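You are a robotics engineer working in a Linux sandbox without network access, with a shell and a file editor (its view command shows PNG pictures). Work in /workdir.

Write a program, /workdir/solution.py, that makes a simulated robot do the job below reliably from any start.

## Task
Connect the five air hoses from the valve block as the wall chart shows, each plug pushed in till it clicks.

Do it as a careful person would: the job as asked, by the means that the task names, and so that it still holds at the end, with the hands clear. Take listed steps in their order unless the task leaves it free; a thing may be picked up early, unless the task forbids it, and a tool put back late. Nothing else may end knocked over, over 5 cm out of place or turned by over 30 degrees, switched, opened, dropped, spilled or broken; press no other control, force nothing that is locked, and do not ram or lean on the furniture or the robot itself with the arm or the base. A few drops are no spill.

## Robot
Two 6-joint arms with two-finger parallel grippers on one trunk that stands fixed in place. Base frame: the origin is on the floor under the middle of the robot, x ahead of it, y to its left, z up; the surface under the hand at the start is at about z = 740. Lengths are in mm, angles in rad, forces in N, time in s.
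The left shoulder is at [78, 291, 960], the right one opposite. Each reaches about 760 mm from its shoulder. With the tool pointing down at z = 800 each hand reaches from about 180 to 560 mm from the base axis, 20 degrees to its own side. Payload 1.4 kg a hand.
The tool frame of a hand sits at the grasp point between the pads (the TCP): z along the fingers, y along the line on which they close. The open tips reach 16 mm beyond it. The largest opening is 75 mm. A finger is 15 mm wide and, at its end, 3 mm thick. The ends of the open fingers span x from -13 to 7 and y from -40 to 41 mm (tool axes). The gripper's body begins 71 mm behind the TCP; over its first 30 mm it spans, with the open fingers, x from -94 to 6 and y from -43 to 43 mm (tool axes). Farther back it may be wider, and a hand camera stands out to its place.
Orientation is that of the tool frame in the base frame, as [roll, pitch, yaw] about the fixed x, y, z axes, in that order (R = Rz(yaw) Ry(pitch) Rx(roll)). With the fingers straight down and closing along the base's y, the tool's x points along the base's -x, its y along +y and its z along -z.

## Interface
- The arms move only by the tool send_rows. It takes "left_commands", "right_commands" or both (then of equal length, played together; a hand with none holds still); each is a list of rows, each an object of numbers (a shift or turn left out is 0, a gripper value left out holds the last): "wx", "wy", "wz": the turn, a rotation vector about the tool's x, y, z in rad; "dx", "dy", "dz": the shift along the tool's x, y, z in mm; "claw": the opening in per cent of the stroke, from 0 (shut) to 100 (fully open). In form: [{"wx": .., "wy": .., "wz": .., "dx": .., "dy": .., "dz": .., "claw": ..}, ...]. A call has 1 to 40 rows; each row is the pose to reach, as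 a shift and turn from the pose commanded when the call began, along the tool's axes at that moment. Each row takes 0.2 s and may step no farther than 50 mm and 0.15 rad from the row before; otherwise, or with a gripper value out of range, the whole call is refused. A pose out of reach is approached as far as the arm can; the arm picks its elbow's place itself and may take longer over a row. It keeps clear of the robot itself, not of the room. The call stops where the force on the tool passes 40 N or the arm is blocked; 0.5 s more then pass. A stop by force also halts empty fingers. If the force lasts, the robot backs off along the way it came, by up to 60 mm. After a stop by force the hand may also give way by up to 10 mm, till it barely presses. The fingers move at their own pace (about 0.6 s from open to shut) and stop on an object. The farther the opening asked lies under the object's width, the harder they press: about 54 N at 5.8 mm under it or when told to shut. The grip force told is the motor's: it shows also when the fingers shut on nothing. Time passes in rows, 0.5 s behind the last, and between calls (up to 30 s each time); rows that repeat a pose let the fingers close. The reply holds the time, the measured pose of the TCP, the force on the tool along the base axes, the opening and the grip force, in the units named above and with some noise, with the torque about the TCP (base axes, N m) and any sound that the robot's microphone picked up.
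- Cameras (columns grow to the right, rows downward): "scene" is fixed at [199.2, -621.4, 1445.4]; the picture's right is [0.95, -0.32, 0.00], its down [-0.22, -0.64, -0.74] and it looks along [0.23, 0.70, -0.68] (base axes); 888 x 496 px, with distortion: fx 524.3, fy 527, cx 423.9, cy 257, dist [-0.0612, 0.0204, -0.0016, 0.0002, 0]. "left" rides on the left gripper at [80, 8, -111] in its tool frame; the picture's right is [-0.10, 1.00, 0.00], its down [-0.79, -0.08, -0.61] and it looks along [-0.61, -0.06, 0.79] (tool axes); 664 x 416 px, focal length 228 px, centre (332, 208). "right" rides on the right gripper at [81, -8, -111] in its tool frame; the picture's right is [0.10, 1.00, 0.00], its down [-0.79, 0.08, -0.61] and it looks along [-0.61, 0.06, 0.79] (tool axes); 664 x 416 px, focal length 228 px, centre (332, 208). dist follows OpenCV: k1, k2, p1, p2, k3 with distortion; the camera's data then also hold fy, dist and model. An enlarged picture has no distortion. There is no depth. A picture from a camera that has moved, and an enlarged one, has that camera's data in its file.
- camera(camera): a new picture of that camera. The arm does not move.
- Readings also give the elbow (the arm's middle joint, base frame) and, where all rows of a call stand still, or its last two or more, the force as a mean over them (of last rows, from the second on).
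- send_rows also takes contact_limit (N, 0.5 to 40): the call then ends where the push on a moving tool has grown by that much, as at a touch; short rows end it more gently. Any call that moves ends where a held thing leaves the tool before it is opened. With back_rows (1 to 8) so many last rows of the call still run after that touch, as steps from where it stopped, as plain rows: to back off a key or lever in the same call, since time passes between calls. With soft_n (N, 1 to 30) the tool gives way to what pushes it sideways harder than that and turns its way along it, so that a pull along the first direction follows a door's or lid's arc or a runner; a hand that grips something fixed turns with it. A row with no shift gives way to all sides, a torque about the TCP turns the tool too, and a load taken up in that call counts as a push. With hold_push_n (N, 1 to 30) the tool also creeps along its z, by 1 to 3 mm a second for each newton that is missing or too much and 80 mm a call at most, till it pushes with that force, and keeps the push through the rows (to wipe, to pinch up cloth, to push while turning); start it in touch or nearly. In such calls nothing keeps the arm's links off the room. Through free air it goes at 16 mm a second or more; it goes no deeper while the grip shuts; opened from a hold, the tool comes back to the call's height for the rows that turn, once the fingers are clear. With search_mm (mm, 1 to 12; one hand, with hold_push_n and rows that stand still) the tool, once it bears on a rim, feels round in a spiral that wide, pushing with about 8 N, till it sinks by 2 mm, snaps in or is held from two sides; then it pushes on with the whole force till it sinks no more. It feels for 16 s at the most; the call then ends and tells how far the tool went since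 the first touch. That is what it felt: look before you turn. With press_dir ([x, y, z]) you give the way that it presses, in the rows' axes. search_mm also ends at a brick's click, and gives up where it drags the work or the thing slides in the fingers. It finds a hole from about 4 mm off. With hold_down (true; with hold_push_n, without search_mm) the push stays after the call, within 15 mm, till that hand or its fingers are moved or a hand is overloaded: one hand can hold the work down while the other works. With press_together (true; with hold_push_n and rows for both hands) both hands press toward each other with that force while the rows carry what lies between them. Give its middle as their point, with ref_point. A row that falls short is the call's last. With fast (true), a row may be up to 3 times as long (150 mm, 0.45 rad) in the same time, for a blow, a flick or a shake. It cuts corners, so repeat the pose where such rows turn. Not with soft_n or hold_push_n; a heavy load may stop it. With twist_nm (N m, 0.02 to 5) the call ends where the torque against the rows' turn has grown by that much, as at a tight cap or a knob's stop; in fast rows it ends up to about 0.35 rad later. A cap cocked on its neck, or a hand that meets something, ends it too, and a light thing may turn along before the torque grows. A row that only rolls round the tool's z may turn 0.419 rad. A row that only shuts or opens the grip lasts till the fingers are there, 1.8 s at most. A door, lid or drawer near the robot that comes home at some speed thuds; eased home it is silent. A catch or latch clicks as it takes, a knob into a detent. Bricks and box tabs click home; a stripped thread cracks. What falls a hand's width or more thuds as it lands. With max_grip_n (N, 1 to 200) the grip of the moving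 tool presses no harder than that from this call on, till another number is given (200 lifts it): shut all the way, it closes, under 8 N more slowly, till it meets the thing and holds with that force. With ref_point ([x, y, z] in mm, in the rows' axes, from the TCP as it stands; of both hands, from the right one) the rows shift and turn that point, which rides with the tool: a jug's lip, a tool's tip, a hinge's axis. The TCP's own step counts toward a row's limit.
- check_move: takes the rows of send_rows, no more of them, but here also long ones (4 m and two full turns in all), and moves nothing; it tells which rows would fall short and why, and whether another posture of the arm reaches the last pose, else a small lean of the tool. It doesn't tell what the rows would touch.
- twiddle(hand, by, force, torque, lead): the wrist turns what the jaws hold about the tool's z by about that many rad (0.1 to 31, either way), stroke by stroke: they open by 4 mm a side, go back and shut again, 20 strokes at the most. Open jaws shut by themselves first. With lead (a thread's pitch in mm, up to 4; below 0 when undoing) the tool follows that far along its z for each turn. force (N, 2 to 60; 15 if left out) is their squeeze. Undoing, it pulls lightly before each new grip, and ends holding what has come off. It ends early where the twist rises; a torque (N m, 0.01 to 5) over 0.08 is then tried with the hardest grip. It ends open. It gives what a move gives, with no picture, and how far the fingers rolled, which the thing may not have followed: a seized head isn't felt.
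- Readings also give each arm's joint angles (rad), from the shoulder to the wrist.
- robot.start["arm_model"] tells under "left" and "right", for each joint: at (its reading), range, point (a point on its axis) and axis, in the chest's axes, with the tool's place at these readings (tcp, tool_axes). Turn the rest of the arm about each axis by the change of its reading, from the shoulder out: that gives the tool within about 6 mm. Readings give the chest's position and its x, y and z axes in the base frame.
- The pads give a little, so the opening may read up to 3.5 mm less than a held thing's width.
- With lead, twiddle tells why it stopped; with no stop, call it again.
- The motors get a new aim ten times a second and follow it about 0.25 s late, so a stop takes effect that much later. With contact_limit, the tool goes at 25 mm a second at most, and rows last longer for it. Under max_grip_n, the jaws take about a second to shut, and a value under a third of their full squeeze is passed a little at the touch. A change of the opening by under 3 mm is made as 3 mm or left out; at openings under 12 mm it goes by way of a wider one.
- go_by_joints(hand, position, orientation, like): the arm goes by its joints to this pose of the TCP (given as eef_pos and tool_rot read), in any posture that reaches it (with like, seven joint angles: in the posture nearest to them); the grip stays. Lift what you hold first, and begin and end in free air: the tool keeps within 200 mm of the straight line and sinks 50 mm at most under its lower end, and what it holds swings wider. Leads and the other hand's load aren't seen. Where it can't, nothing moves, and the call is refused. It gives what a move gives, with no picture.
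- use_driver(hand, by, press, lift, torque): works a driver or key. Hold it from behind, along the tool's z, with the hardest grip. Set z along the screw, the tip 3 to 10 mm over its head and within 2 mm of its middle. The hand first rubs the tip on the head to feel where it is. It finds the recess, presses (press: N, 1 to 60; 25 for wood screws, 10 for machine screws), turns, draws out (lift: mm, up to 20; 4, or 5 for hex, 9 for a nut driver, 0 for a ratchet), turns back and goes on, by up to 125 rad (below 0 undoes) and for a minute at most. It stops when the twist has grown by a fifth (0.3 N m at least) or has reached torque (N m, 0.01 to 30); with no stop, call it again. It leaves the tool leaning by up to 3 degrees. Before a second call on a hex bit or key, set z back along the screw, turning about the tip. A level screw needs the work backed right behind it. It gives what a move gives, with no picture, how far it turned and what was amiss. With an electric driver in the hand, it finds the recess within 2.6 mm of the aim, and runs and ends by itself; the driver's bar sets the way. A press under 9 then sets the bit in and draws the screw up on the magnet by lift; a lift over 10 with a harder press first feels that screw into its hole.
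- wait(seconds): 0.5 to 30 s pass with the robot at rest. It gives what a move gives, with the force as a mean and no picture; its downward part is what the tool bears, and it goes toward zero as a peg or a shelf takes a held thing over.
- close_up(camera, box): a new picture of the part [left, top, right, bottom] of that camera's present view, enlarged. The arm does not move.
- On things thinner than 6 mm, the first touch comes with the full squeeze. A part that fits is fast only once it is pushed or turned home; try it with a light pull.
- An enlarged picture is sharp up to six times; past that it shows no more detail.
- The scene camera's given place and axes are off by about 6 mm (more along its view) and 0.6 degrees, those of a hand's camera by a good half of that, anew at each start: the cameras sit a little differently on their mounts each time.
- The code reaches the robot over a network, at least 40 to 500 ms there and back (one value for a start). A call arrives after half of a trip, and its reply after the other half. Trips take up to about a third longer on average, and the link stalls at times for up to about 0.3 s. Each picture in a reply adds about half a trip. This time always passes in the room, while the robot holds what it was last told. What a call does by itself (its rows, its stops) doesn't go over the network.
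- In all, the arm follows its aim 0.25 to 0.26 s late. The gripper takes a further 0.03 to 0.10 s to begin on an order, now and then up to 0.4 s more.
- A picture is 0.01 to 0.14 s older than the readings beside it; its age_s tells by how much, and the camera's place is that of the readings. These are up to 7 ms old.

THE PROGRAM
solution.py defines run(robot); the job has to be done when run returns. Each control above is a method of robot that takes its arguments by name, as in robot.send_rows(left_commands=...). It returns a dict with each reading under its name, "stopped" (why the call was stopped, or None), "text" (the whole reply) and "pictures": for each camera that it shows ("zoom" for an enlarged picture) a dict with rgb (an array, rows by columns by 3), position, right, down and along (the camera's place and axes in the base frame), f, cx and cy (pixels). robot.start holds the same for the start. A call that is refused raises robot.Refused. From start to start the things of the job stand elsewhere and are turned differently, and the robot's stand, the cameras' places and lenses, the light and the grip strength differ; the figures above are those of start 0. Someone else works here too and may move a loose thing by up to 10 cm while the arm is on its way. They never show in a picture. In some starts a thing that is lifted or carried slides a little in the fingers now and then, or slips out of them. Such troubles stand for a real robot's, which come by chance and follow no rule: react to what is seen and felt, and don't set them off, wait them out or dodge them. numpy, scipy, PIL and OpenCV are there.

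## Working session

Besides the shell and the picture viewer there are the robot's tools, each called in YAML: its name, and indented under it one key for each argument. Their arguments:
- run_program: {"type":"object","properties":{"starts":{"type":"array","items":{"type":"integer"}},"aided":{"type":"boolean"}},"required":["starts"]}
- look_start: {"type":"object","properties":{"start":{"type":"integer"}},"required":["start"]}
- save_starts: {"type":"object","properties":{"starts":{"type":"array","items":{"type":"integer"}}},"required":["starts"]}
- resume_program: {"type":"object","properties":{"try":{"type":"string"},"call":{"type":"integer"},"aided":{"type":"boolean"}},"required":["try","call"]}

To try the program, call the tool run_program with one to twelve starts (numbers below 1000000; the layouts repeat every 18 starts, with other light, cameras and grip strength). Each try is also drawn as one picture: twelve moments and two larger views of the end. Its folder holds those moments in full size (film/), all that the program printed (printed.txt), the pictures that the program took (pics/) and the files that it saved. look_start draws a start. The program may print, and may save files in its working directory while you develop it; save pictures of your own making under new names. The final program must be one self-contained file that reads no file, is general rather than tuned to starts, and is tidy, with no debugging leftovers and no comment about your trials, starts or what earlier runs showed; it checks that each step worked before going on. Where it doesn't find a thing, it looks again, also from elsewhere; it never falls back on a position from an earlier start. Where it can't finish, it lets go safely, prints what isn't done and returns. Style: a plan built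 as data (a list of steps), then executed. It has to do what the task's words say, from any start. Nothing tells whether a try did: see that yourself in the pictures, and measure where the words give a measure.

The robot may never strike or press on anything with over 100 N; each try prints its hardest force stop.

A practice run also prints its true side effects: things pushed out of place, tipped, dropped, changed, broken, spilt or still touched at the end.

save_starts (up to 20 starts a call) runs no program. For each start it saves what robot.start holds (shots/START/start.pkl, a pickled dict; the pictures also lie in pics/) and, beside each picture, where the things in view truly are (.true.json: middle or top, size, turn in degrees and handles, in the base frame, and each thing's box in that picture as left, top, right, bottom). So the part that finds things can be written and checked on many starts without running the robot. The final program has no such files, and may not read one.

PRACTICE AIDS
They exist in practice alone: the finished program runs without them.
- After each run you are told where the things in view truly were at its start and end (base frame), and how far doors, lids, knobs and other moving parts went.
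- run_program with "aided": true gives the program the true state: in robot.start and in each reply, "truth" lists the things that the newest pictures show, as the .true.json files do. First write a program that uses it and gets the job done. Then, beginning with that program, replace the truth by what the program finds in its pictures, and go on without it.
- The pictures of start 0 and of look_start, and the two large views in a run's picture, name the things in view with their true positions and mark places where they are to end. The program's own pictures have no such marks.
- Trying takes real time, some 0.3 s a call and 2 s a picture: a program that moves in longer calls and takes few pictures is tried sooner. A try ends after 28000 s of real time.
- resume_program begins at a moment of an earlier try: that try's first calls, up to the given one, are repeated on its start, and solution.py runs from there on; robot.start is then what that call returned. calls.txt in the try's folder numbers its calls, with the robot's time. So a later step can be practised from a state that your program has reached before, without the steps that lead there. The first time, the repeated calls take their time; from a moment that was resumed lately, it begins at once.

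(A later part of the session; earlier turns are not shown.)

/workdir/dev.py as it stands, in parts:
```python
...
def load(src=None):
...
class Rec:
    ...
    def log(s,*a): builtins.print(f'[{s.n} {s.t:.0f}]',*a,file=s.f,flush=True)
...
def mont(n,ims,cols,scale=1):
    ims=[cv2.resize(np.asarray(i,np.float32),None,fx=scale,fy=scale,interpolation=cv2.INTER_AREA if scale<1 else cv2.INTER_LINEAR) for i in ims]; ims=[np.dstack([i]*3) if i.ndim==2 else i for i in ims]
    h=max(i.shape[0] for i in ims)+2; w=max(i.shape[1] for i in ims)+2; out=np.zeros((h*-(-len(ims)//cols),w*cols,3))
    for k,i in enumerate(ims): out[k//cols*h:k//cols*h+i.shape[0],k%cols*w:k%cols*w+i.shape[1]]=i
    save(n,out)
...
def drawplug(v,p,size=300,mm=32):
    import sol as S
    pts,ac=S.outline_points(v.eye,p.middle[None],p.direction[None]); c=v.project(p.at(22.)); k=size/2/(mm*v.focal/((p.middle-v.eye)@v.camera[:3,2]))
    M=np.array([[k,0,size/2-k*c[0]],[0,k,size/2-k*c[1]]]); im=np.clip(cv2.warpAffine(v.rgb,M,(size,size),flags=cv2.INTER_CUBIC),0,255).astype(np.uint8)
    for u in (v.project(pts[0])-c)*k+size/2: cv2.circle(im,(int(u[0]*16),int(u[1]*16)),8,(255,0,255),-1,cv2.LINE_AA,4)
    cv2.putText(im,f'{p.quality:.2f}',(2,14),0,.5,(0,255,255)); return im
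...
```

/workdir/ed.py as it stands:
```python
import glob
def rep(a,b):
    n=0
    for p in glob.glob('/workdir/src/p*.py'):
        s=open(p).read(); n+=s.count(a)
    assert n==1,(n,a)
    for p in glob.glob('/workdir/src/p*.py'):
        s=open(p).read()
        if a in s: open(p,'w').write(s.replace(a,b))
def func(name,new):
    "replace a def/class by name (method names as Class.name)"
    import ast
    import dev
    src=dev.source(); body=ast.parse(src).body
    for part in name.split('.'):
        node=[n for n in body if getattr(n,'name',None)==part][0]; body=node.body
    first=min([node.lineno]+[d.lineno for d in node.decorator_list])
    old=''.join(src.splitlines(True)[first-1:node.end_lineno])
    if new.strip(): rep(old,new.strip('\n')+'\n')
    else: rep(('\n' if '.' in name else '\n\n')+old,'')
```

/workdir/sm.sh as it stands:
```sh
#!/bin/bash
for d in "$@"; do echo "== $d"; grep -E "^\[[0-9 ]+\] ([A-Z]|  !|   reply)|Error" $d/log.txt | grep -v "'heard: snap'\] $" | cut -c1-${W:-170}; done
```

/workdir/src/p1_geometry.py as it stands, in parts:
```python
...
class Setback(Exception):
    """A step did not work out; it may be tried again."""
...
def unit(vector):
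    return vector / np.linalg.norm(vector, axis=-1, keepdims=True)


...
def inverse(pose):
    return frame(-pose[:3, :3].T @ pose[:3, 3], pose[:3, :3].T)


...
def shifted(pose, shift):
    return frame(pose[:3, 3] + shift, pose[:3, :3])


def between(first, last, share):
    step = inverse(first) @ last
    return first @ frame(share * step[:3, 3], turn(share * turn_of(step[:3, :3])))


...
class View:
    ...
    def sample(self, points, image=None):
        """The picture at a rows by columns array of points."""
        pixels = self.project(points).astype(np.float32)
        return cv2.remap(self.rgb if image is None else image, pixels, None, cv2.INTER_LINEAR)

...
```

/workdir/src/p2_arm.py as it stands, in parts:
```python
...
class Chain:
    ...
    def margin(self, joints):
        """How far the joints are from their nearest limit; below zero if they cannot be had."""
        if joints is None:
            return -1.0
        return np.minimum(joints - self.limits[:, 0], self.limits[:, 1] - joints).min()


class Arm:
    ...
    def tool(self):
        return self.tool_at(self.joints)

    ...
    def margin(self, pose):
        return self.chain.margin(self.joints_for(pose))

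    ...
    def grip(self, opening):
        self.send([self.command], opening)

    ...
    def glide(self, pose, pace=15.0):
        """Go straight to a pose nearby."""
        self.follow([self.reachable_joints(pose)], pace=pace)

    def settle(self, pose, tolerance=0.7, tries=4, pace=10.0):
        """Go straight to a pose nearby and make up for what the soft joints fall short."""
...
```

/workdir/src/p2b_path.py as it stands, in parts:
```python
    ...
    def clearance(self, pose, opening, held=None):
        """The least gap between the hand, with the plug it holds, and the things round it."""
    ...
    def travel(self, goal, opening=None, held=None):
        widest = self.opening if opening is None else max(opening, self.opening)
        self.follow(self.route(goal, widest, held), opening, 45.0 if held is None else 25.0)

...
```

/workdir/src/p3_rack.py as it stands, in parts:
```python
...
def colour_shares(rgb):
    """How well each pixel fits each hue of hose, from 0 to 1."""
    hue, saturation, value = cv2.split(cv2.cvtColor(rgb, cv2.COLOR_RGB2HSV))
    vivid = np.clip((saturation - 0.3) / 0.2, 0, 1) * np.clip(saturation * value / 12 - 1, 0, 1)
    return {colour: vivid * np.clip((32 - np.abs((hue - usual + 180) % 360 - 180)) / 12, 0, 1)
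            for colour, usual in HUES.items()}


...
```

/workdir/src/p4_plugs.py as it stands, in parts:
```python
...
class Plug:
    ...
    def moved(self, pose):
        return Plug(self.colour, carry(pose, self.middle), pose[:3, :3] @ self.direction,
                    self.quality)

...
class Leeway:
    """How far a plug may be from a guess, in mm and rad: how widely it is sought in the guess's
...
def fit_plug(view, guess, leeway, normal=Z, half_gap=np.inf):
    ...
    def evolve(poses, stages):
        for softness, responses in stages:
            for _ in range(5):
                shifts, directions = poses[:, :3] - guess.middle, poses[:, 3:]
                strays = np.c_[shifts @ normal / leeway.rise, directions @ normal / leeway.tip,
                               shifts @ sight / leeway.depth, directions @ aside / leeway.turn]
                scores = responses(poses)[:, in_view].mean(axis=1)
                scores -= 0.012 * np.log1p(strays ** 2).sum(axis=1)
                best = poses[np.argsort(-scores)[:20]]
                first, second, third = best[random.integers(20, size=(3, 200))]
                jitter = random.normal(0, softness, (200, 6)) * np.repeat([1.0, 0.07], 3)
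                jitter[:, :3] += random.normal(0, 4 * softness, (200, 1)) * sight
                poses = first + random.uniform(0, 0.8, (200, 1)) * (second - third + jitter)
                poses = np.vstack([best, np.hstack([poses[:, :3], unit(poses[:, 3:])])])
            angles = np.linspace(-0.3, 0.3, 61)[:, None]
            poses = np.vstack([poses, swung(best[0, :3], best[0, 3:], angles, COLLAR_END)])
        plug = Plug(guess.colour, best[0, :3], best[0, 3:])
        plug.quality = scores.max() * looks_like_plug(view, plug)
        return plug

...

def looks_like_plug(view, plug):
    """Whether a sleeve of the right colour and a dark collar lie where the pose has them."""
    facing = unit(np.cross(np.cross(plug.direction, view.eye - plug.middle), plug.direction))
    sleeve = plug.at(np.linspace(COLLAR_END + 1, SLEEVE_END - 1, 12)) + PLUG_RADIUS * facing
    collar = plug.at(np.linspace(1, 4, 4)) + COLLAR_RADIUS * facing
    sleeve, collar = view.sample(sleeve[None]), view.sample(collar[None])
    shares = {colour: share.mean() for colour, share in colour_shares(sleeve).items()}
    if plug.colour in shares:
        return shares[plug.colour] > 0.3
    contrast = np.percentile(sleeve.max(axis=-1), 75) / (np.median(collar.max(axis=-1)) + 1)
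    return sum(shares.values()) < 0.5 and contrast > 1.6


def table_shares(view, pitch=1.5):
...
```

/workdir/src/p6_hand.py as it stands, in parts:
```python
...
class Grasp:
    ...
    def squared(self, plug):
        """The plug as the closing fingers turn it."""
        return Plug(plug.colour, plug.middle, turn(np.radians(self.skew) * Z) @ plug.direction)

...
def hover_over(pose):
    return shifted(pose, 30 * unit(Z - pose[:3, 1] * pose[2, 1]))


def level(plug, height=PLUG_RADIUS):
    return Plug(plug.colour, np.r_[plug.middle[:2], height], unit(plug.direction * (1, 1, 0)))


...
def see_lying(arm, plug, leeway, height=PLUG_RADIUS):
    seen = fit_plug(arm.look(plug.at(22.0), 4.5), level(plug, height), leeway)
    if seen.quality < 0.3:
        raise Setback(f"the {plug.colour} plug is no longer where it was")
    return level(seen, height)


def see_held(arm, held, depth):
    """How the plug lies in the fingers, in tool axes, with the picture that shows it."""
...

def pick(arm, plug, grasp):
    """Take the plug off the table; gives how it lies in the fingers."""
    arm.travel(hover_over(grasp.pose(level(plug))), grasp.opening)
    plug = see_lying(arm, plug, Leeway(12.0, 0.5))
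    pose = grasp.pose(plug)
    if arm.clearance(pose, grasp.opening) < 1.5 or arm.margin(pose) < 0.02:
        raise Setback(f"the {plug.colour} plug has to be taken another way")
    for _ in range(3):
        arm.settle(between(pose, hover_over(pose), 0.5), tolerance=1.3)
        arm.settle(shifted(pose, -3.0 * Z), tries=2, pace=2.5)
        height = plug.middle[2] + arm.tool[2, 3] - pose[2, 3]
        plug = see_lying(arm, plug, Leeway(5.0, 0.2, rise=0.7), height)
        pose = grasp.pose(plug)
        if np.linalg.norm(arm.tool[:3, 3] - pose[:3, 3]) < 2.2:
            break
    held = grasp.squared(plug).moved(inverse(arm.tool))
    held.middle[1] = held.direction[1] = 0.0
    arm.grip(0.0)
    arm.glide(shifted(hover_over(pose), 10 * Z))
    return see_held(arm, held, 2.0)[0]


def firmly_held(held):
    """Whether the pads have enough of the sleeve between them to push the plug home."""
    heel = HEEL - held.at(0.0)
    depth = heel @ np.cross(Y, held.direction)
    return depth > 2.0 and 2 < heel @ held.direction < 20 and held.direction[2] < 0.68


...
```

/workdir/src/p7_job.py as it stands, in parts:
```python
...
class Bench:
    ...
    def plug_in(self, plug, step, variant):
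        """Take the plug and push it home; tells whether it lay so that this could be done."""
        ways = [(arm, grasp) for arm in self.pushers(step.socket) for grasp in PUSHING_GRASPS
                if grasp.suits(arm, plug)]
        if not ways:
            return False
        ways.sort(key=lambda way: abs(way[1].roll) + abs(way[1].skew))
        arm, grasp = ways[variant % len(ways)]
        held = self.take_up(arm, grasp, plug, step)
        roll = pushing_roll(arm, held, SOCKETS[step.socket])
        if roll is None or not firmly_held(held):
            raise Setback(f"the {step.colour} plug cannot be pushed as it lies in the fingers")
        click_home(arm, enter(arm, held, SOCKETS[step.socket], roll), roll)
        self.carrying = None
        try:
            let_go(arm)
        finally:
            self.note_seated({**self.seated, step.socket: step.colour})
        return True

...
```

```bash
cd /workdir && cat > lg.sh <<'EOF'
#!/bin/bash
awk -F'[][ ]' -v a=$2 -v b=$3 '/^\[/ && $2>=a && $2<=b' runs/$1/log.txt | sed 's/  */ /g' | cut -c1-${W:-150}
EOF
chmod +x lg.sh; ./lg.sh 020_start1 84 111; ./lg.sh 020_start6 100 126; cat > sv.py <<'EOF'
from dev import *
S=load()
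ims=[]
for arg in sys.argv[1:]:
    if 'start' in arg: run=arg; continue
    lo,_,hi=arg.partition('-')
    for i in range(int(lo),int(hi or lo)+1):
        f=glob.glob(f'runs/{run}/rec/{i:04d}_*')[0]; o=pickle.load(open(f,'rb'))
        if 'fit_plug' in f: im=drawplug(o[0][0],o[2],240,20 if len(o[0])>3 else 34)
        elif 'table' in f: im=np.ascontiguousarray(o.rgb[::-1,::-1]).astype(np.uint8)
        else: continue
        cv2.putText(im,str(i),(2,30),0,.5,(255,255,0)); ims.append(im)
big=[i for i in ims if i.shape[1]>300]; sm=[i for i in ims if i.shape[1]<=300]
if big: mont('v/t.png',big,2)
if sm: mont('v/a.png',sm,min(6,len(sm)))
EOF
```

```text
[84 109] r 6 [-81.28 0.1 309.52] lead [ 1. -5. -3. -11. 9. -8.] w 0.0 F [-0.7, -1.0, -0.6]
[87 109] read_chart 9 [('yellow', 2, 7), ('blue', 3, 0), ('green', 4, 9), ('red', 5, 1), ('white', 6, 8)]
[88 115] r 16 [-194.18 -393.06 223.87] lead [-0. 11. -9. 8. -5. 0.] w 0.0 F [-1.9, 1.9, -0.8]
[89 115] table 10
[90 115] table 11
[91 115] fit 12 red [-193.18 -279.92 7.1 ] [ 0.05 -0.99 -0.1 ] q 0.55 off [-0.18 -2.42 0.45]
[92 115] fit 13 red [-205.25 146.46 7.13] [-0. 1. -0.05] q 0.52 off [-0.25 5.46 0.48]
[93 115] fit 14 yellow [-164.45 104.36 6.69] [-0.17 0.98 -0.04] q 0.52 off [-1.45 5.36 0.04]
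[94 115] fit 15 yellow [ -80.26 -308.38 5.3 ] [ 0.1 -0.99 0.05] q 0.45 off [ 3.24 -11.38 -1.35]
[95 115] fit 16 green [-203.78 309.16 6.98] [ 0.16 0.99 -0.05] q 0.55 off [1.22 3.16 0.33]
[96 115] fit 17 green [-265. -114.57 7.36] [-0.13 -0.99 -0.04] q 0.51 off [-1.5 -6.57 0.71]
[97 115] fit 18 blue [-157.22 -215.82 7.05] [-0.08 -1. -0.05] q 0.55 off [-0.22 -4.32 0.4 ]
[98 115] fit 19 blue [-75.62 199.86 6.75] [ 0.1 0.99 -0.05] q 0.58 off [0.38 4.86 0.1 ]
[99 115] fit 20 white [-126.14 252. 7.17] [-0.04 1. -0.04] q 0.60 off [-0.64 3. 0.52]
[100 115] fit 21 white [ -82.7 -165.41 6.84] [-0.01 -1. -0.04] q 0.60 off [-2.2 -3.41 0.19]
[100 115] PLAN [('blue', 3), ('blue', 0), ('yellow', 7), ('yellow', 2), ('white', 6), ('white', 8), ('red', 5), ('red', 1), ('green', 4), ('green', 9)
[100 115] STEP blue 3 attempt 0
[101 115] table 22
[102 115] table 23
[103 115] fit 24 blue [-157.76 -215.98 7.23] [-0.09 -0.99 -0.05] q 0.56 off [-0.76 -4.48 0.58]
[104 115] fit 25 blue [-75.67 199.83 6.74] [ 0.1 0.99 -0.04] q 0.58 off [0.33 4.83 0.09]
[104 115] TAKE right blue [-158. -216. 7.] yaw -95 (29, -7, 0, False)
[105 138] r 25 [-150.91 -208.09 49.76] lead [ 4. 6. 2. -1. 8. 5.] w 19.1 F [-1.1, -0.6, 0.2]
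[106 138] fit 26 blue [-155.47 -216.07 7.28] [-0.1 -0.99 0. ] q 0.60 off [ 2.29 -0.09 0.63]
[107 140] r 2 [-153.24 -208.51 32.93] lead [ 2. 4. 1. -7. 6. 1.] w 19.1 F [-2.1, -1.1, 1.6]
[108 140] r 1 [-152.07 -209.09 32.52] lead [ 3. 2. -0. -7. 5. -2.] w 19.1 F [-2.7, -0.2, 1.5]
[108 140] settle [-0.67 -0.65 -0.67] [-0.13 0.09 -0.17]
[109 143] r 7 [-150.7 -208.17 18.32] lead [ 3. 8. 8. -16. 2. 2.] w 19.1 F [1.1, 0.8, 2.2]
[110 144] r 2 [-150.82 -207.97 18.09] lead [ 1. 16. 11. -18. -3. 2.] w 18.9 F [1.5, 1.2, 4.2]
[110 144] settle [2.4 0.28 2.79] [-0.14 -0.56 0.19]
[111 144] fit 27 blue [-155.43 -215.68 6.6 ] [-0.11 -0.99 0. ] q 0.00 off [0.04 0.39 0.16]
[111 144] ! take_up Setback the blue plug is no longer where it was 
[111 144] ! connect Setback the blue plug is no longer where it was 
[100 105] fit 25 blue [ -69.75 -111.75 7.18] [-0.03 -1. -0.08] q 0.52 off [-1.25 -8.25 0.53]
[100 105] TAKE left blue [ -70. -112. 7.] yaw -91 (15, 0, 0, False)
[101 125] l 17 [ -68.13 -108.39 50.17] lead [ 1. 8. -3. 5. -1. -4.] w 22.0 F [1.0, -1.0, 1.7]
[102 125] fit 26 blue [ -65.4 -119.01 8.02] [-0.07 -1. 0. ] q 0.58 off [ 4.35 -7.26 1.37]
[103 127] l 2 [ -65.34 -113.29 30.56] lead [ 3. 9. -11. 7. -3. 1.] w 22.0 F [-8.9, 9.3, 0.6]
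[104 128] l 1 [ -65.19 -115.55 31.76] lead [ 2. 6. -6. 4. -4. 6.] w 22.0 F [-3.0, 4.0, -0.7]
[104 128] settle [-0.05 -0.38 -0.24] [ 0.11 -0.05 -0.33]
[105 130] l 8 [ -64.95 -117.18 21.71] lead [ -0. 16. 7. -14. -4. 1.] w 22.0 F [2.1, -2.6, 3.4]
[106 131] l 4 [ -64.96 -116.66 20.66] lead [ -1. 32. 2. -15. -4. -6.] w 22.0 F [2.4, -3.1, 6.7]
[106 131] settle [ 0.18 -1.49 6.65] [-0.41 -0.33 0.29]
[107 131] fit 27 blue [ -64.84 -117.12 9.05] [-0.07 -1. -0.02] q 0.51 off [ 0.56 1.89 -1.25]
[108 133] l 2 [ -63.66 -114.95 22.43] lead [ -3. 12. -13. 28. -3. -3.] w 22.0 F [0.3, -1.8, 0.7]
[109 134] l 2 [ -69.06 -108.97 28.15] lead [ -4. -5. -10. 10. -3. -0.] w 22.0 F [-3.1, 2.4, -2.3]
[110 134] l 1 [ -65.6 -112.1 35. ] lead [ -3. -11. 7. -6. -2. 1.] w 22.0 F [-6.4, 3.6, -0.3]
[111 135] l 1 [ -64.94 -112.49 35.66] lead [-3. -9. 6. -7. -3. 2.] w 22.0 F [5.2, -4.5, 0.1]
[111 135] settle [-0.36 0.79 -0. ] [ 0.23 0.16 -0.08]
[112 137] l 8 [ -62.55 -115.19 25.09] lead [-1. 6. 6. -8. -0. 1.] w 22.0 F [-0.5, 0.1, 0.1]
[113 139] l 4 [ -64.21 -116.67 21.64] lead [-5. 19. -4. 7. 1. -0.] w 22.0 F [-7.3, 7.8, 1.6]
[113 139] settle [ 0.37 -3.39 3.98] [-0.74 -0.65 -0.2 ]
[114 139] fit 28 blue [ -67.25 -118.17 8.16] [-0.01 -1. -0. ] q 0.51 off [-2.41 -1.05 -3.12]
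[115 141] l 2 [ -68.21 -109.99 24.32] lead [ 0. -3. -11. 15. 6. 9.] w 22.0 F [4.1, -3.9, -1.6]
[116 142] l 2 [ -67.91 -113.15 36.42] lead [ 1. -8. -4. 4. 6. 4.] w 22.0 F [7.3, -6.7, -1.3]
[117 142] l 1 [ -66.26 -114.14 38.48] lead [ 1. -6. 2. 0. -1. -0.] w 22.0 F [4.6, -4.8, -0.5]
[118 143] l 1 [ -67.24 -113.25 37.24] lead [ 3. -6. 2. -4. 2. 2.] w 22.0 F [2.8, -2.8, -0.4]
[118 143] settle [-0.02 1.07 0.6 ] [0.11 0.18 0.05]
[119 145] l 8 [ -65.57 -116.42 25.17] lead [ 3. 3. 10. -11. 3. 1.] w 22.0 F [0.0, 1.8, 1.2]
[120 147] l 3 [ -65.73 -116.36 21.75] lead [ 2. 11. 7. -2. 4. -1.] w 22.0 F [-1.3, 1.2, 2.4]
[120 147] settle [ 1.49 -2.04 3.1 ] [-0.58 -0.47 0.09]
[121 147] fit 29 blue [ -67.56 -116.99 9.83] [-0.02 -1. -0.02] q 0.50 off [-0.31 1.18 -1.56]
[122 149] l 1 [ -64.76 -116.47 22.01] lead [ 2. 12. 6. 1. 0. -2.] w 12.2 F [1.9, -1.2, 2.2]
[123 150] l 4 [ -68.7 -109.66 55.56] lead [ 2. -0. -25. 17. -4. -4.] w 11.8 F [3.7, -3.3, -2.1]
[124 150] fit 30 blue [ -68.86 -111.95 42.39] [-0.02 -1. -0.01] q 0.62 off [-0.11 -1.84 -2.82]
[124 150] held heel s 10.9 depth 3.9 y -0.1 tilt 15.0 skew -0.1 w 11.8
[125 152] l 1 [ -68.89 -110.36 56.71] lead [ 1. 1. -23. 14. -2. 1.] w 23.9 F [0.4, 0.2, -1.1]
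[126 154] l 4 [ -72.55 -108.83 84.18] lead [ 2. -5. -8. 8. -1. 2.] w 23.9 F [2.2, -1.7, -0.9]
[126 154] EXC Traceback (most recent call last):
[126 154] END cpu 30
```

```bash
cd /workdir && python sv.py 020_start1 22-27 020_start6 23-30
```

```text
(no output)
```

View /workdir/v/a.png

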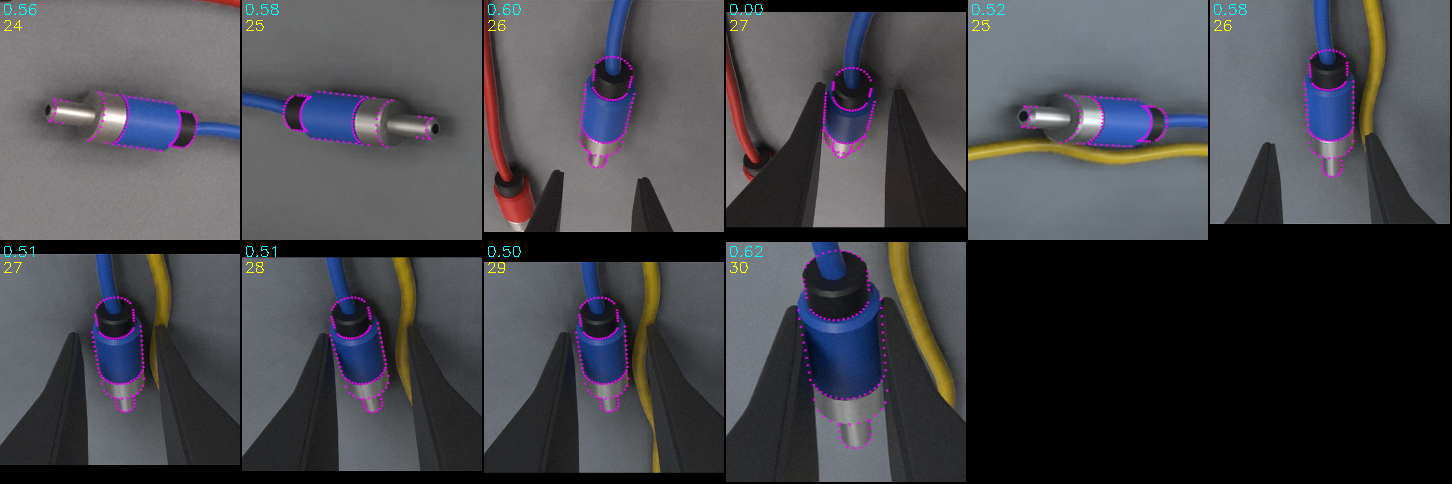

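View /workdir/v/t.png

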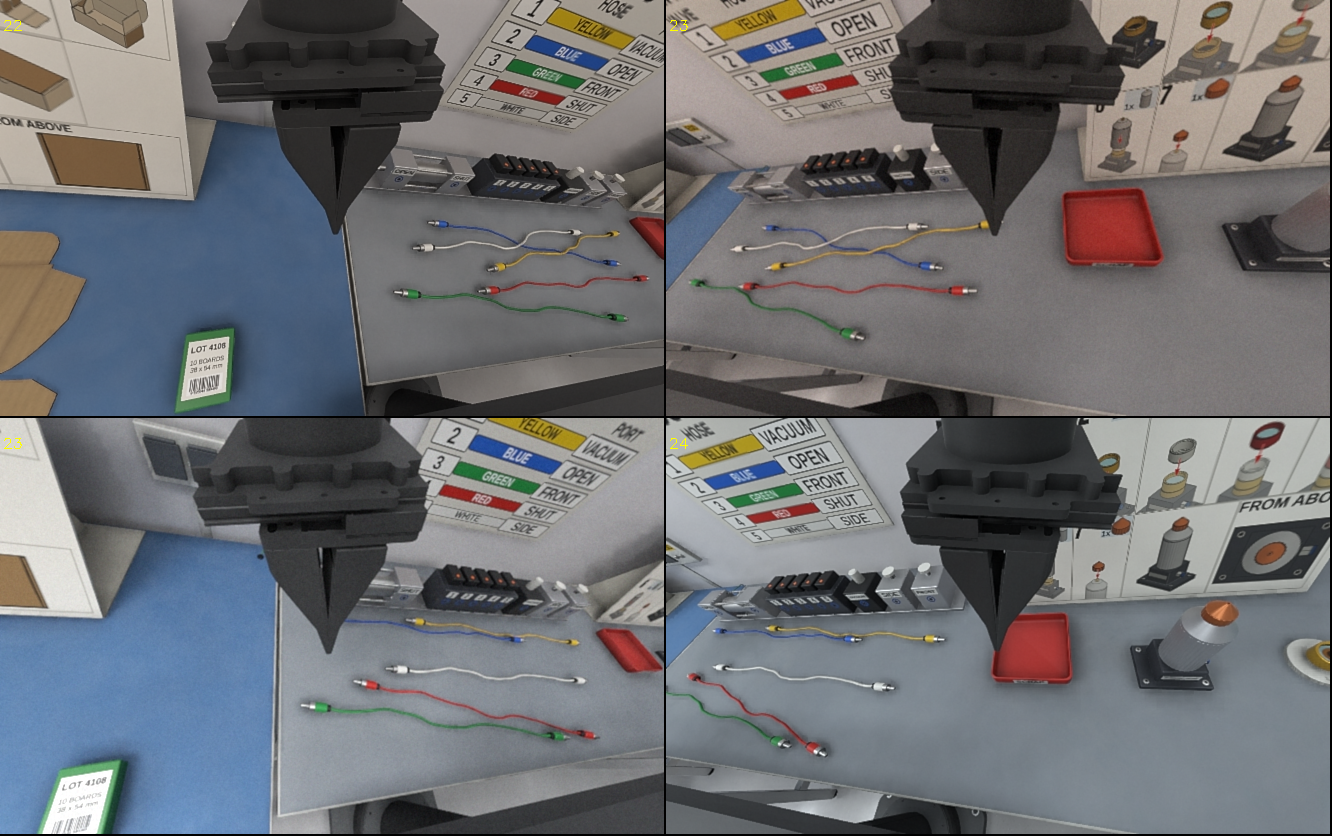

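```bash
cd /workdir && python - <<'EOF'
from ed import *
func('looks_like_plug','''
def looks_like_plug(view, plug):
    """Whether a sleeve of the right colour and a dark collar lie where the pose has them."""
    sideways = unit(np.cross(plug.direction, view.eye - plug.middle))
    outward = unit(np.cross(sideways, plug.direction) + np.outer((-1, 0, 1), sideways))[:, None]
    sleeve = view.sample(plug.at(np.arange(COLLAR_END, SLEEVE_END)) + PLUG_RADIUS * outward)
    collar = view.sample(plug.at(np.arange(1.0, COLLAR_END - 1)) + COLLAR_RADIUS * outward)
    shares = {colour: share.mean() for colour, share in colour_shares(sleeve).items()}
    if plug.colour in shares:
        return shares[plug.colour] > max(0.1, 0.4 * sum(shares.values()))
    contrast = np.percentile(sleeve.max(axis=-1), 75) / (np.median(collar.max(axis=-1)) + 1)
    return sum(shares.values()) < 0.35 and contrast > 1.6
''')
func('pick','''
def pick(arm, plug, grasp):
    """Take the plug off the table; gives how it lies in the fingers. Fingers that come down on a
    hose beside it spread to roll that hose away."""
    arm.travel(hover_over(grasp.pose(plug)), grasp.opening)
    plug = see_lying(arm, plug, Leeway(14.0, 0.5))
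    pose = grasp.pose(plug)
    if arm.clearance(pose, grasp.opening) < 1.5 or arm.margin(pose) < 0.02:
        raise Setback(f"the {plug.colour} plug has to be taken another way")
    for attempt in range(3):
        arm.settle(between(pose, hover_over(pose), 0.5), tolerance=1.3)
        if arm.opening > grasp.opening + 3:
            arm.grip(max(grasp.opening - 3, 18.0))
        arm.settle(shifted(pose, -3.0 * Z), tries=2, pace=2.5)
        height = plug.middle[2] + min(arm.tool[2, 3] - pose[2, 3], 2.0)
        plug = see_lying(arm, plug, Leeway(6.0, 0.2, rise=1.5), height)
        pose = grasp.pose(plug)
        error = arm.tool[:3, 3] - pose[:3, 3]
        if attempt == 2 or (np.linalg.norm(error[:2]) < 3.0 and error[2] < 2.0):
            break
        if error[2] >= 2.0 and arm.clearance(pose, grasp.opening + 14) > 0:
            arm.grip(grasp.opening + 14)
    held = grasp.squared(plug).moved(inverse(arm.tool))
    held.middle[1] = held.direction[1] = 0.0
    arm.grip(0.0)
    arm.glide(shifted(hover_over(pose), 10 * Z))
    return see_held(arm, held, 2.0)[0]
''')
rep("    return level(seen, height)\n","    return level(seen, seen.middle[2])\n")
rep("abs(way[1].roll) + abs(way[1].skew)","2 * abs(way[1].roll) + abs(way[1].skew)")
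EOF
```

```text
(no output)
```

run_program:
  starts: [1,2,5,6]

```text
start 1: the program ran to its end; ended at 680 s after 438 calls; force stops 0; side effects: none; picture: runs/021_start1/film.png
truly, at the start (base frame, mm): yellow air hose middle [375.0, -149.0, 744.0]; yellow hose plug middle [331.0, 70.0, 747.0], turned 11.0 degrees; yellow hose plug middle [416.0, -370.0, 747.0], turned -172.0 degrees; blue air hose middle [383.0, -56.0, 743.0]; blue hose plug middle [421.0, 165.0, 747.0], turned 176.0 degrees; blue hose plug middle [338.0, -276.0, 747.0], turned -6.0 degrees; green air hose middle [264.0, 48.0, 743.0]; green hose plug middle [292.0, 272.0, 747.0], turned 172.0 degrees; green hose plug middle [231.0, -175.0, 747.0], turned -8.0 degrees; red air hose middle [299.0, -114.0, 743.0]; red hose plug middle [291.0, 111.0, 747.0], turned -178.0 degrees; red hose plug middle [303.0, -340.0, 747.0], turned 1.0 degrees; white air hose middle [391.0, -6.0, 744.0]; white hose plug middle [369.0, 216.0, 747.0], turned 4.0 degrees; white hose plug middle [414.0, -227.0, 747.0], turned 179.0 degrees
truly, at the end (base frame, mm): yellow air hose middle [397.0, -111.0, 759.0]; yellow hose plug middle [485.0, 22.0, 782.0], turned -90.0 degrees; yellow hose plug middle [485.0, -200.0, 782.0], turned -88.0 degrees; blue air hose middle [407.0, 84.0, 762.0]; blue hose plug middle [485.0, 250.0, 782.0], turned 91.0 degrees; blue hose plug middle [485.0, -14.0, 782.0], turned 90.0 degrees; green air hose middle [397.0, -201.0, 765.0]; green hose plug middle [485.0, -50.0, 782.0], turned 92.0 degrees; green hose plug middle [485.0, -356.0, 782.0], turned 91.0 degrees; red air hose middle [376.0, 16.0, 761.0]; red hose plug middle [485.0, 120.0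, 782.0], turned -89.0 degrees; red hose plug middle [485.0, -86.0, 782.0], turned 93.0 degrees; white air hose middle [416.0, -136.0, 764.0]; white hose plug middle [485.0, -122.0, 782.0], turned -90.0 degrees; white hose plug middle [485.0, -278.0, 782.0], turned 91.0 degrees; scrap tray middle [405.0, -550.0, 751.0], turned -90.0 degrees
EXC IndexError('list index out of range')

start 2: the program ran to its end; ended at 596 s after 371 calls; force stops 0; side effects: none; picture: runs/021_start2/film.png
truly, at the start (base frame, mm): yellow air hose middle [310.0, 165.0, 743.0]; yellow hose plug middle [305.0, 390.0, 747.0], turned -179.0 degrees; yellow hose plug middle [310.0, -61.0, 747.0], turned 1.0 degrees; blue air hose middle [355.0, -27.0, 743.0]; blue hose plug middle [402.0, 194.0, 747.0], turned 167.0 degrees; blue hose plug middle [303.0, -246.0, 747.0], turned -13.0 degrees; green air hose middle [222.0, -36.0, 743.0]; green hose plug middle [210.0, 189.0, 747.0], turned -178.0 degrees; green hose plug middle [229.0, -261.0, 747.0], turned 2.0 degrees; red air hose middle [328.0, 177.0, 744.0]; red hose plug middle [382.0, 396.0, 747.0], turned 165.0 degrees; red hose plug middle [267.0, -40.0, 747.0], turned -16.0 degrees; white air hose middle [415.0, 90.0, 743.0]; white hose plug middle [417.0, 316.0, 747.0], turned 179.0 degrees; white hose plug middle [409.0, -135.0, 747.0], turned -1.0 degrees
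truly, at the end (base frame, mm): yellow air hose middle [365.0, 50.0, 759.0]; yellow hose plug middle [435.0, 122.0, 782.0], turned 88.0 degrees; yellow hose plug middle [435.0, -100.0, 782.0], turned -90.0 degrees; blue air hose middle [392.0, 190.0, 761.0]; blue hose plug middle [435.0, 350.0, 782.0], turned -90.0 degrees; blue hose plug middle [435.0, 86.0, 782.0], turned 91.0 degrees; green air hose middle [347.0, -102.0, 764.0]; green hose plug middle [435.0, 50.0, 782.0], turned 89.0 degrees; green hose plug middle [435.0, -256.0, 782.0], turned 90.0 degrees; red air hose middle [342.0, 86.0, 758.0]; red hose plug middle [435.0, 220.0, 782.0], turned 91.0 degrees; red hose plug middle [435.0, 14.0, 782.0], turned 89.0 degrees; white air hose middle [391.0, -55.0, 758.0]; white hose plug middle [435.0, -22.0, 782.0], turned 85.0 degrees; white hose plug middle [435.0, -178.0, 782.0], turned -90.0 degrees; scrap tray middle [355.0, -450.0, 751.0], turned -90.0 degrees
truly, parts that move: brown mailer right lid wing turns from 90 (shut) to 0 (open) degrees: 0 at the start, 0 to 0 on the way, 0 at the end
EXC IndexError('list index out of range')

start 5: the program ran to its end; ended at 670 s after 394 calls; force stops 0; side effects: none; picture: runs/021_start5/film.png
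truly, at the start (base frame, mm): yellow air hose middle [346.0, 116.0, 743.0]; yellow hose plug middle [333.0, 341.0, 747.0], turned -177.0 degrees; yellow hose plug middle [354.0, -110.0, 747.0], turned 3.0 degrees; blue air hose middle [422.0, 138.0, 743.0]; blue hose plug middle [409.0, 363.0, 747.0], turned -177.0 degrees; blue hose plug middle [432.0, -87.0, 747.0], turned 3.0 degrees; green air hose middle [292.0, -39.0, 743.0]; green hose plug middle [239.0, 181.0, 747.0], turned -171.0 degrees; green hose plug middle [344.0, -258.0, 747.0], turned 13.0 degrees; red air hose middle [280.0, 8.0, 744.0]; red hose plug middle [287.0, 233.0, 747.0], turned 178.0 degrees; red hose plug middle [267.0, -217.0, 747.0], turned -3.0 degrees; white air hose middle [396.0, 72.0, 743.0]; white hose plug middle [380.0, 297.0, 747.0], turned -177.0 degrees; white hose plug middle [406.0, -153.0, 747.0], turned 3.0 degrees
truly, at the end (base frame, mm): yellow air hose middle [379.0, 9.0, 759.0]; yellow hose plug middle [485.0, 122.0, 782.0], turned 92.0 degrees; yellow hose plug middle [485.0, -100.0, 782.0], turned -89.0 degrees; blue air hose middle [419.0, 225.0, 760.0]; blue hose plug middle [485.0, 350.0, 782.0], turned -90.0 degrees; blue hose plug middle [485.0, 86.0, 782.0], turned 89.0 degrees; green air hose middle [397.0, -102.0, 765.0]; green hose plug middle [485.0, 50.0, 782.0], turned 95.0 degrees; green hose plug middle [486.0, -256.0, 782.0], turned 90.0 degrees; red air hose middle [402.0, 88.0, 764.0]; red hose plug middle [485.0, 220.0, 782.0], turned -89.0 degrees; red hose plug middle [485.0, 14.0, 782.0], turned 89.0 degrees; white air hose middle [427.0, -58.0, 756.0]; white hose plug middle [485.0, -22.0, 782.0], turned 92.0 degrees; white hose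 plug middle [485.0, -178.0, 782.0], turned -90.0 degrees; copper nozzle middle [375.0, -640.0, 875.0], turned -90.0 degrees
EXC IndexError('list index out of range')

start 6: the program ran to its end; ended at 733 s after 484 calls; force stops 0; side effects: none; picture: runs/021_start6/film.png
truly, at the start (base frame, mm): yellow air hose middle [447.0, -42.0, 743.0]; yellow hose plug middle [464.0, 183.0, 747.0], turned 175.0 degrees; yellow hose plug middle [426.0, -266.0, 747.0], turned -5.0 degrees; blue air hose middle [447.0, 147.0, 743.0]; blue hose plug middle [462.0, 372.0, 747.0], turned 176.0 degrees; blue hose plug middle [428.0, -78.0, 747.0], turned -4.0 degrees; green air hose middle [270.0, 180.0, 743.0]; green hose plug middle [305.0, 403.0, 747.0], turned 170.0 degrees; green hose plug middle [230.0, -42.0, 747.0], turned -10.0 degrees; red air hose middle [284.0, 98.0, 743.0]; red hose plug middle [337.0, 317.0, 747.0], turned 166.0 degrees; red hose plug middle [226.0, -120.0, 747.0], turned -14.0 degrees; white air hose middle [348.0, 29.0, 743.0]; white hose plug middle [361.0, 254.0, 747.0], turned 176.0 degrees; white hose plug middle [330.0, -196.0, 747.0], turned -4.0 degrees
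truly, at the end (base frame, mm): yellow air hose middle [423.0, -15.0, 758.0]; yellow hose plug middle [485.0, 122.0, 782.0], turned -91.0 degrees; yellow hose plug middle [485.0, -100.0, 782.0], turned -89.0 degrees; blue air hose middle [409.0, 185.0, 763.0]; blue hose plug middle [485.0, 350.0, 782.0], turned 91.0 degrees; blue hose plug middle [485.0, 86.0, 782.0], turned 88.0 degrees; green air hose middle [398.0, -103.0, 762.0]; green hose plug middle [485.0, 50.0, 782.0], turned 90.0 degrees; green hose plug middle [485.0, -256.0, 782.0], turned 90.0 degrees; red air hose middle [375.0, 115.0, 761.0]; red hose plug middle [485.0, 220.0, 782.0], turned 87.0 degrees; red hose plug middle [485.0, 14.0, 782.0], turned 88.0 degrees; white air hose middle [416.0, -42.0, 764.0]; white hose plug middle [485.0, -22.0, 782.0], turned 89.0 degrees; white hose plug middle [485.0, -178.0, 782.0], turned -89.0 degrees; scrap tray middle [405.0, -450.0, 751.0], turned -90.0 degrees
EXC IndexError('list index out of range')
```

```bash
cd /workdir; du -sh runs/021_start1; ./sm.sh runs/021_start* | grep -vE "DONE|attempt 0|! connect" | sed 's/  */ /g'
```

```text
126M	runs/021_start1
== runs/021_start1
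[36 53] CAL left 13 [1.39 3.97 5.35] [0.35 0.39] [-485. 52.03 -748.02] [1.72 2.38 1.59] [ 0.01 0.09 -4.69] 145.0
[71 101] CAL right 13 [1.45 4.04 7.43] [0.15 0.2 ] [-489.4 52.5 -745.1] [ 1.81 -2.15 0.53] [ 0.48 -0.78 -4.09] 150.0
[100 116] PLAN [('blue', 3), ('blue', 0), ('yellow', 7), ('yellow', 2), ('white', 6), ('white', 8), ('red', 5), ('red', 1), ('green', 4), ('green', 9)]
[104 116] TAKE right blue [-158. -215. 7.] yaw -95 (29, 0, 10, False)
[141 184] TAKE left blue [-118. 206. 7.] yaw 98 (29, 0, -20, False)
[171 234] TAKE right yellow [ -83. -309. 7.] yaw -80 (29, 0, 0, False)
[195 276] TAKE right yellow [-153. 109. 7.] yaw 110 (29, 0, 0, False)
[221 321] TAKE right white [-128. 254. 7.] yaw 83 (29, 0, 0, False)
[256 379] TAKE right white [ -74. -174. 7.] yaw -69 (29, 0, 0, False)
[291 435] TAKE right red [-194. -280. 7.] yaw -88 (29, 0, 0, False)
[317 480] TAKE right red [-200. 152. 7.] yaw 74 (29, 0, 0, False)
[351 532] TAKE right green [-204. 308. 7.] yaw 81 (29, 0, 0, False)
[379 584] TAKE right green [-270. -127. 7.] yaw -57 (30, 0, 0, True)
[404 619] REST [-145. -168. 17.] yaw 120
[412 634] TAKE right green [-152. -155. 7.] yaw -47 (29, 0, 0, False)
[438 680] EXC Traceback (most recent call last):
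IndexError: list index out of range
[438 680] END cpu 111
== runs/021_start2
[28 47] CAL left 9 [1.2 2.74 3.36] [0.2 0.27] [-435.27 -54.87 -749.63] [ 4.9 4.29 -4.21] [-0.6 -0.61 -4.48] 147.0
[55 90] CAL right 9 [1.81 3.09 4.08] [0.09 0.15] [-441.53 -51.3 -748.61] [0.87 0.02 0.24] [-1.81 1.42 -5.52] 155.0
[84 105] PLAN [('white', 6), ('white', 8), ('blue', 3), ('blue', 0), ('red', 1), ('red', 5), ('yellow', 2), ('yellow', 7), ('green', 4), ('green', 9)]
[88 105] TAKE left white [-32. 255. 7.] yaw 88 (29, -7, 0, False)
[116 161] TAKE left white [ -30. -185. 7.] yaw -86 (29, 7, 0, False)
[143 206] TAKE left blue [-145. -286. 7.] yaw -102 (29, 0, 0, False)
[170 256] TAKE left red [-68. 336. 7.] yaw 73 (15, 0, 0, False)
[180 271] REST [-90. 336. 17.] yaw 90
[188 283] TAKE left blue [-40. 141. 7.] yaw 60 (29, -7, 0, False)
[215 326] TAKE left red [-92. 339. 7.] yaw 90 (29, 0, 0, False)
[245 379] TAKE left red [-199. -114. 7.] yaw -59 (29, 0, -20, False)
[270 422] TAKE left yellow [-143. 330. 7.] yaw 89 (29, 0, 0, False)
[295 465] TAKE left yellow [-141. -115. 7.] yaw -79 (29, 0, 0, False)
[322 506] TAKE right green [-238. 127. 7.] yaw 72 (29, 7, 20, False)
[350 555] TAKE right green [-220. -312. 7.] yaw -79 (29, -7, 0, False)
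[371 596] EXC Traceback (most recent call last):
IndexError: list index out of range
[371 596] END cpu 97
== runs/021_start5
[36 56] CAL left 13 [1.99 4.33 7.29] [0.25 0.26] [-503.77 -59.44 -745.77] [-4.21 -1.22 4.97] [-0.27 -0.08 -5.45] 167.0
[69 104] CAL right 12 [1.45 2.86 4.04] [0.26 0.32] [-491.35 -51.82 -748.8 ] [ 0.37 -3.25 -1.92] [-0.45 0.19 -6.77] 150.0
[98 120] PLAN [('blue', 3), ('blue', 0), ('white', 6), ('white', 8), ('yellow', 2), ('yellow', 7), ('green', 4), ('green', 9), ('red', 5), ('red', 1)]
[102 120] TAKE left blue [ -67. -123. 7.] yaw -84 (29, 0, 0, False)
[130 179] TAKE left blue [-77. 311. 7.] yaw 97 (29, 0, 0, False)
[157 228] TAKE left white [-116. 237. 7.] yaw 91 (29, 0, 0, False)
[167 247] ! see_held Setback the white plug lies askew in the fingers 
[167 247] ! take_up Setback the white plug lies askew in the fingers 
[167 247] REST [-130. 272. 17.] yaw 90
[172 260] STEP white 6 attempt 1
[176 260] TAKE left white [-131. 280. 7.] yaw 92 (29, 0, 0, False)
[205 316] TAKE right white [ -95. -164. 7.] yaw -68 (29, 0, 0, False)
[240 379] TAKE left yellow [-164. 280. 7.] yaw 91 (29, 0, 0, False)
[266 427] TAKE right yellow [-142. -150. 7.] yaw -59 (29, 0, 0, False)
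[290 469] TAKE right green [-258. 118. 7.] yaw 98 (29, 0, 0, False)
[316 519] TAKE right green [-154. -294. 7.] yaw -74 (29, 0, 0, False)
[345 571] TAKE left red [-218. -256. 7.] yaw -136 (29, 0, 0, False)
[373 624] TAKE left red [-192. 134. 7.] yaw 84 (29, 0, -10, False)
[394 670] EXC Traceback (most recent call last):
IndexError: list index out of range
[394 670] END cpu 109
== runs/021_start6
[34 48] CAL left 12 [1.84 3.69 4.41] [0.13 0.13] [-477.26 -51.08 -748.86] [ 0.86 -3.13 -0.45] [-0.34 -0.39 -6.12] 136.0
[67 91] CAL right 12 [1.58 3.41 3.74] [0.1 0.17] [-493.58 -51.13 -748.82] [ 3.95 0.96 -4.53] [-0.76 0.45 -6.05] 153.0
[96 105] PLAN [('yellow', 7), ('yellow', 2), ('blue', 3), ('blue', 0), ('white', 6), ('white', 8), ('red', 5), ('red', 1), ('green', 4), ('green', 9)]
[99 105] TAKE left blue [ -68. -111. 7.] yaw -92 (15, 0, 0, False)
[129 149] REST [-110. -116. 17.] yaw -90
[138 160] TAKE right yellow [ -68. -303. 7.] yaw -93 (29, 0, 0, False)
[172 215] TAKE left yellow [-29. 128. 7.] yaw 88 (29, -7, -10, False)
[199 259] TAKE left blue [-115. -113. 7.] yaw -94 (29, 0, 0, False)
[226 301] TAKE left blue [-35. 309. 7.] yaw 92 (29, -7, -10, False)
[255 348] TAKE left white [-136. 194. 7.] yaw 82 (29, 0, 0, False)
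[281 392] TAKE left white [-157. -235. 7.] yaw -90 (29, 0, 0, False)
[291 409] REST [-150. -232. 17.] yaw -90
[296 421] STEP white 8 attempt 1
[299 421] TAKE left white [-153. -239. 7.] yaw -87 (29, 0, 0, False)
[311 437] REST [-150. -232. 17.] yaw -90
[316 449] STEP white 8 attempt 2
[319 449] TAKE right white [-155. -238. 7.] yaw -87 (0, 0, 0, False)
[330 466] REST [-150. -240. 16.] yaw -90
[338 479] TAKE right white [-153. -235. 7.] yaw -85 (29, 0, 10, False)
[363 523] TAKE left red [-270. -156. 7.] yaw -104 (29, 0, 0, False)
[391 570] TAKE left red [-160. 264. 7.] yaw 69 (29, 0, 0, False)
[416 610] TAKE left green [-192. 343. 7.] yaw 79 (29, 0, 0, False)
[444 660] TAKE right green [-273. -83. 7.] yaw -55 (30, 0, 0, True)
[454 677] REST [-145. -208. 17.] yaw 120
[462 694] TAKE right green [-154. -190. 7.] yaw -49 (29, 0, 0, False)
[484 733] EXC Traceback (most recent call last):
IndexError: list index out of range
[484 733] END cpu 125
```

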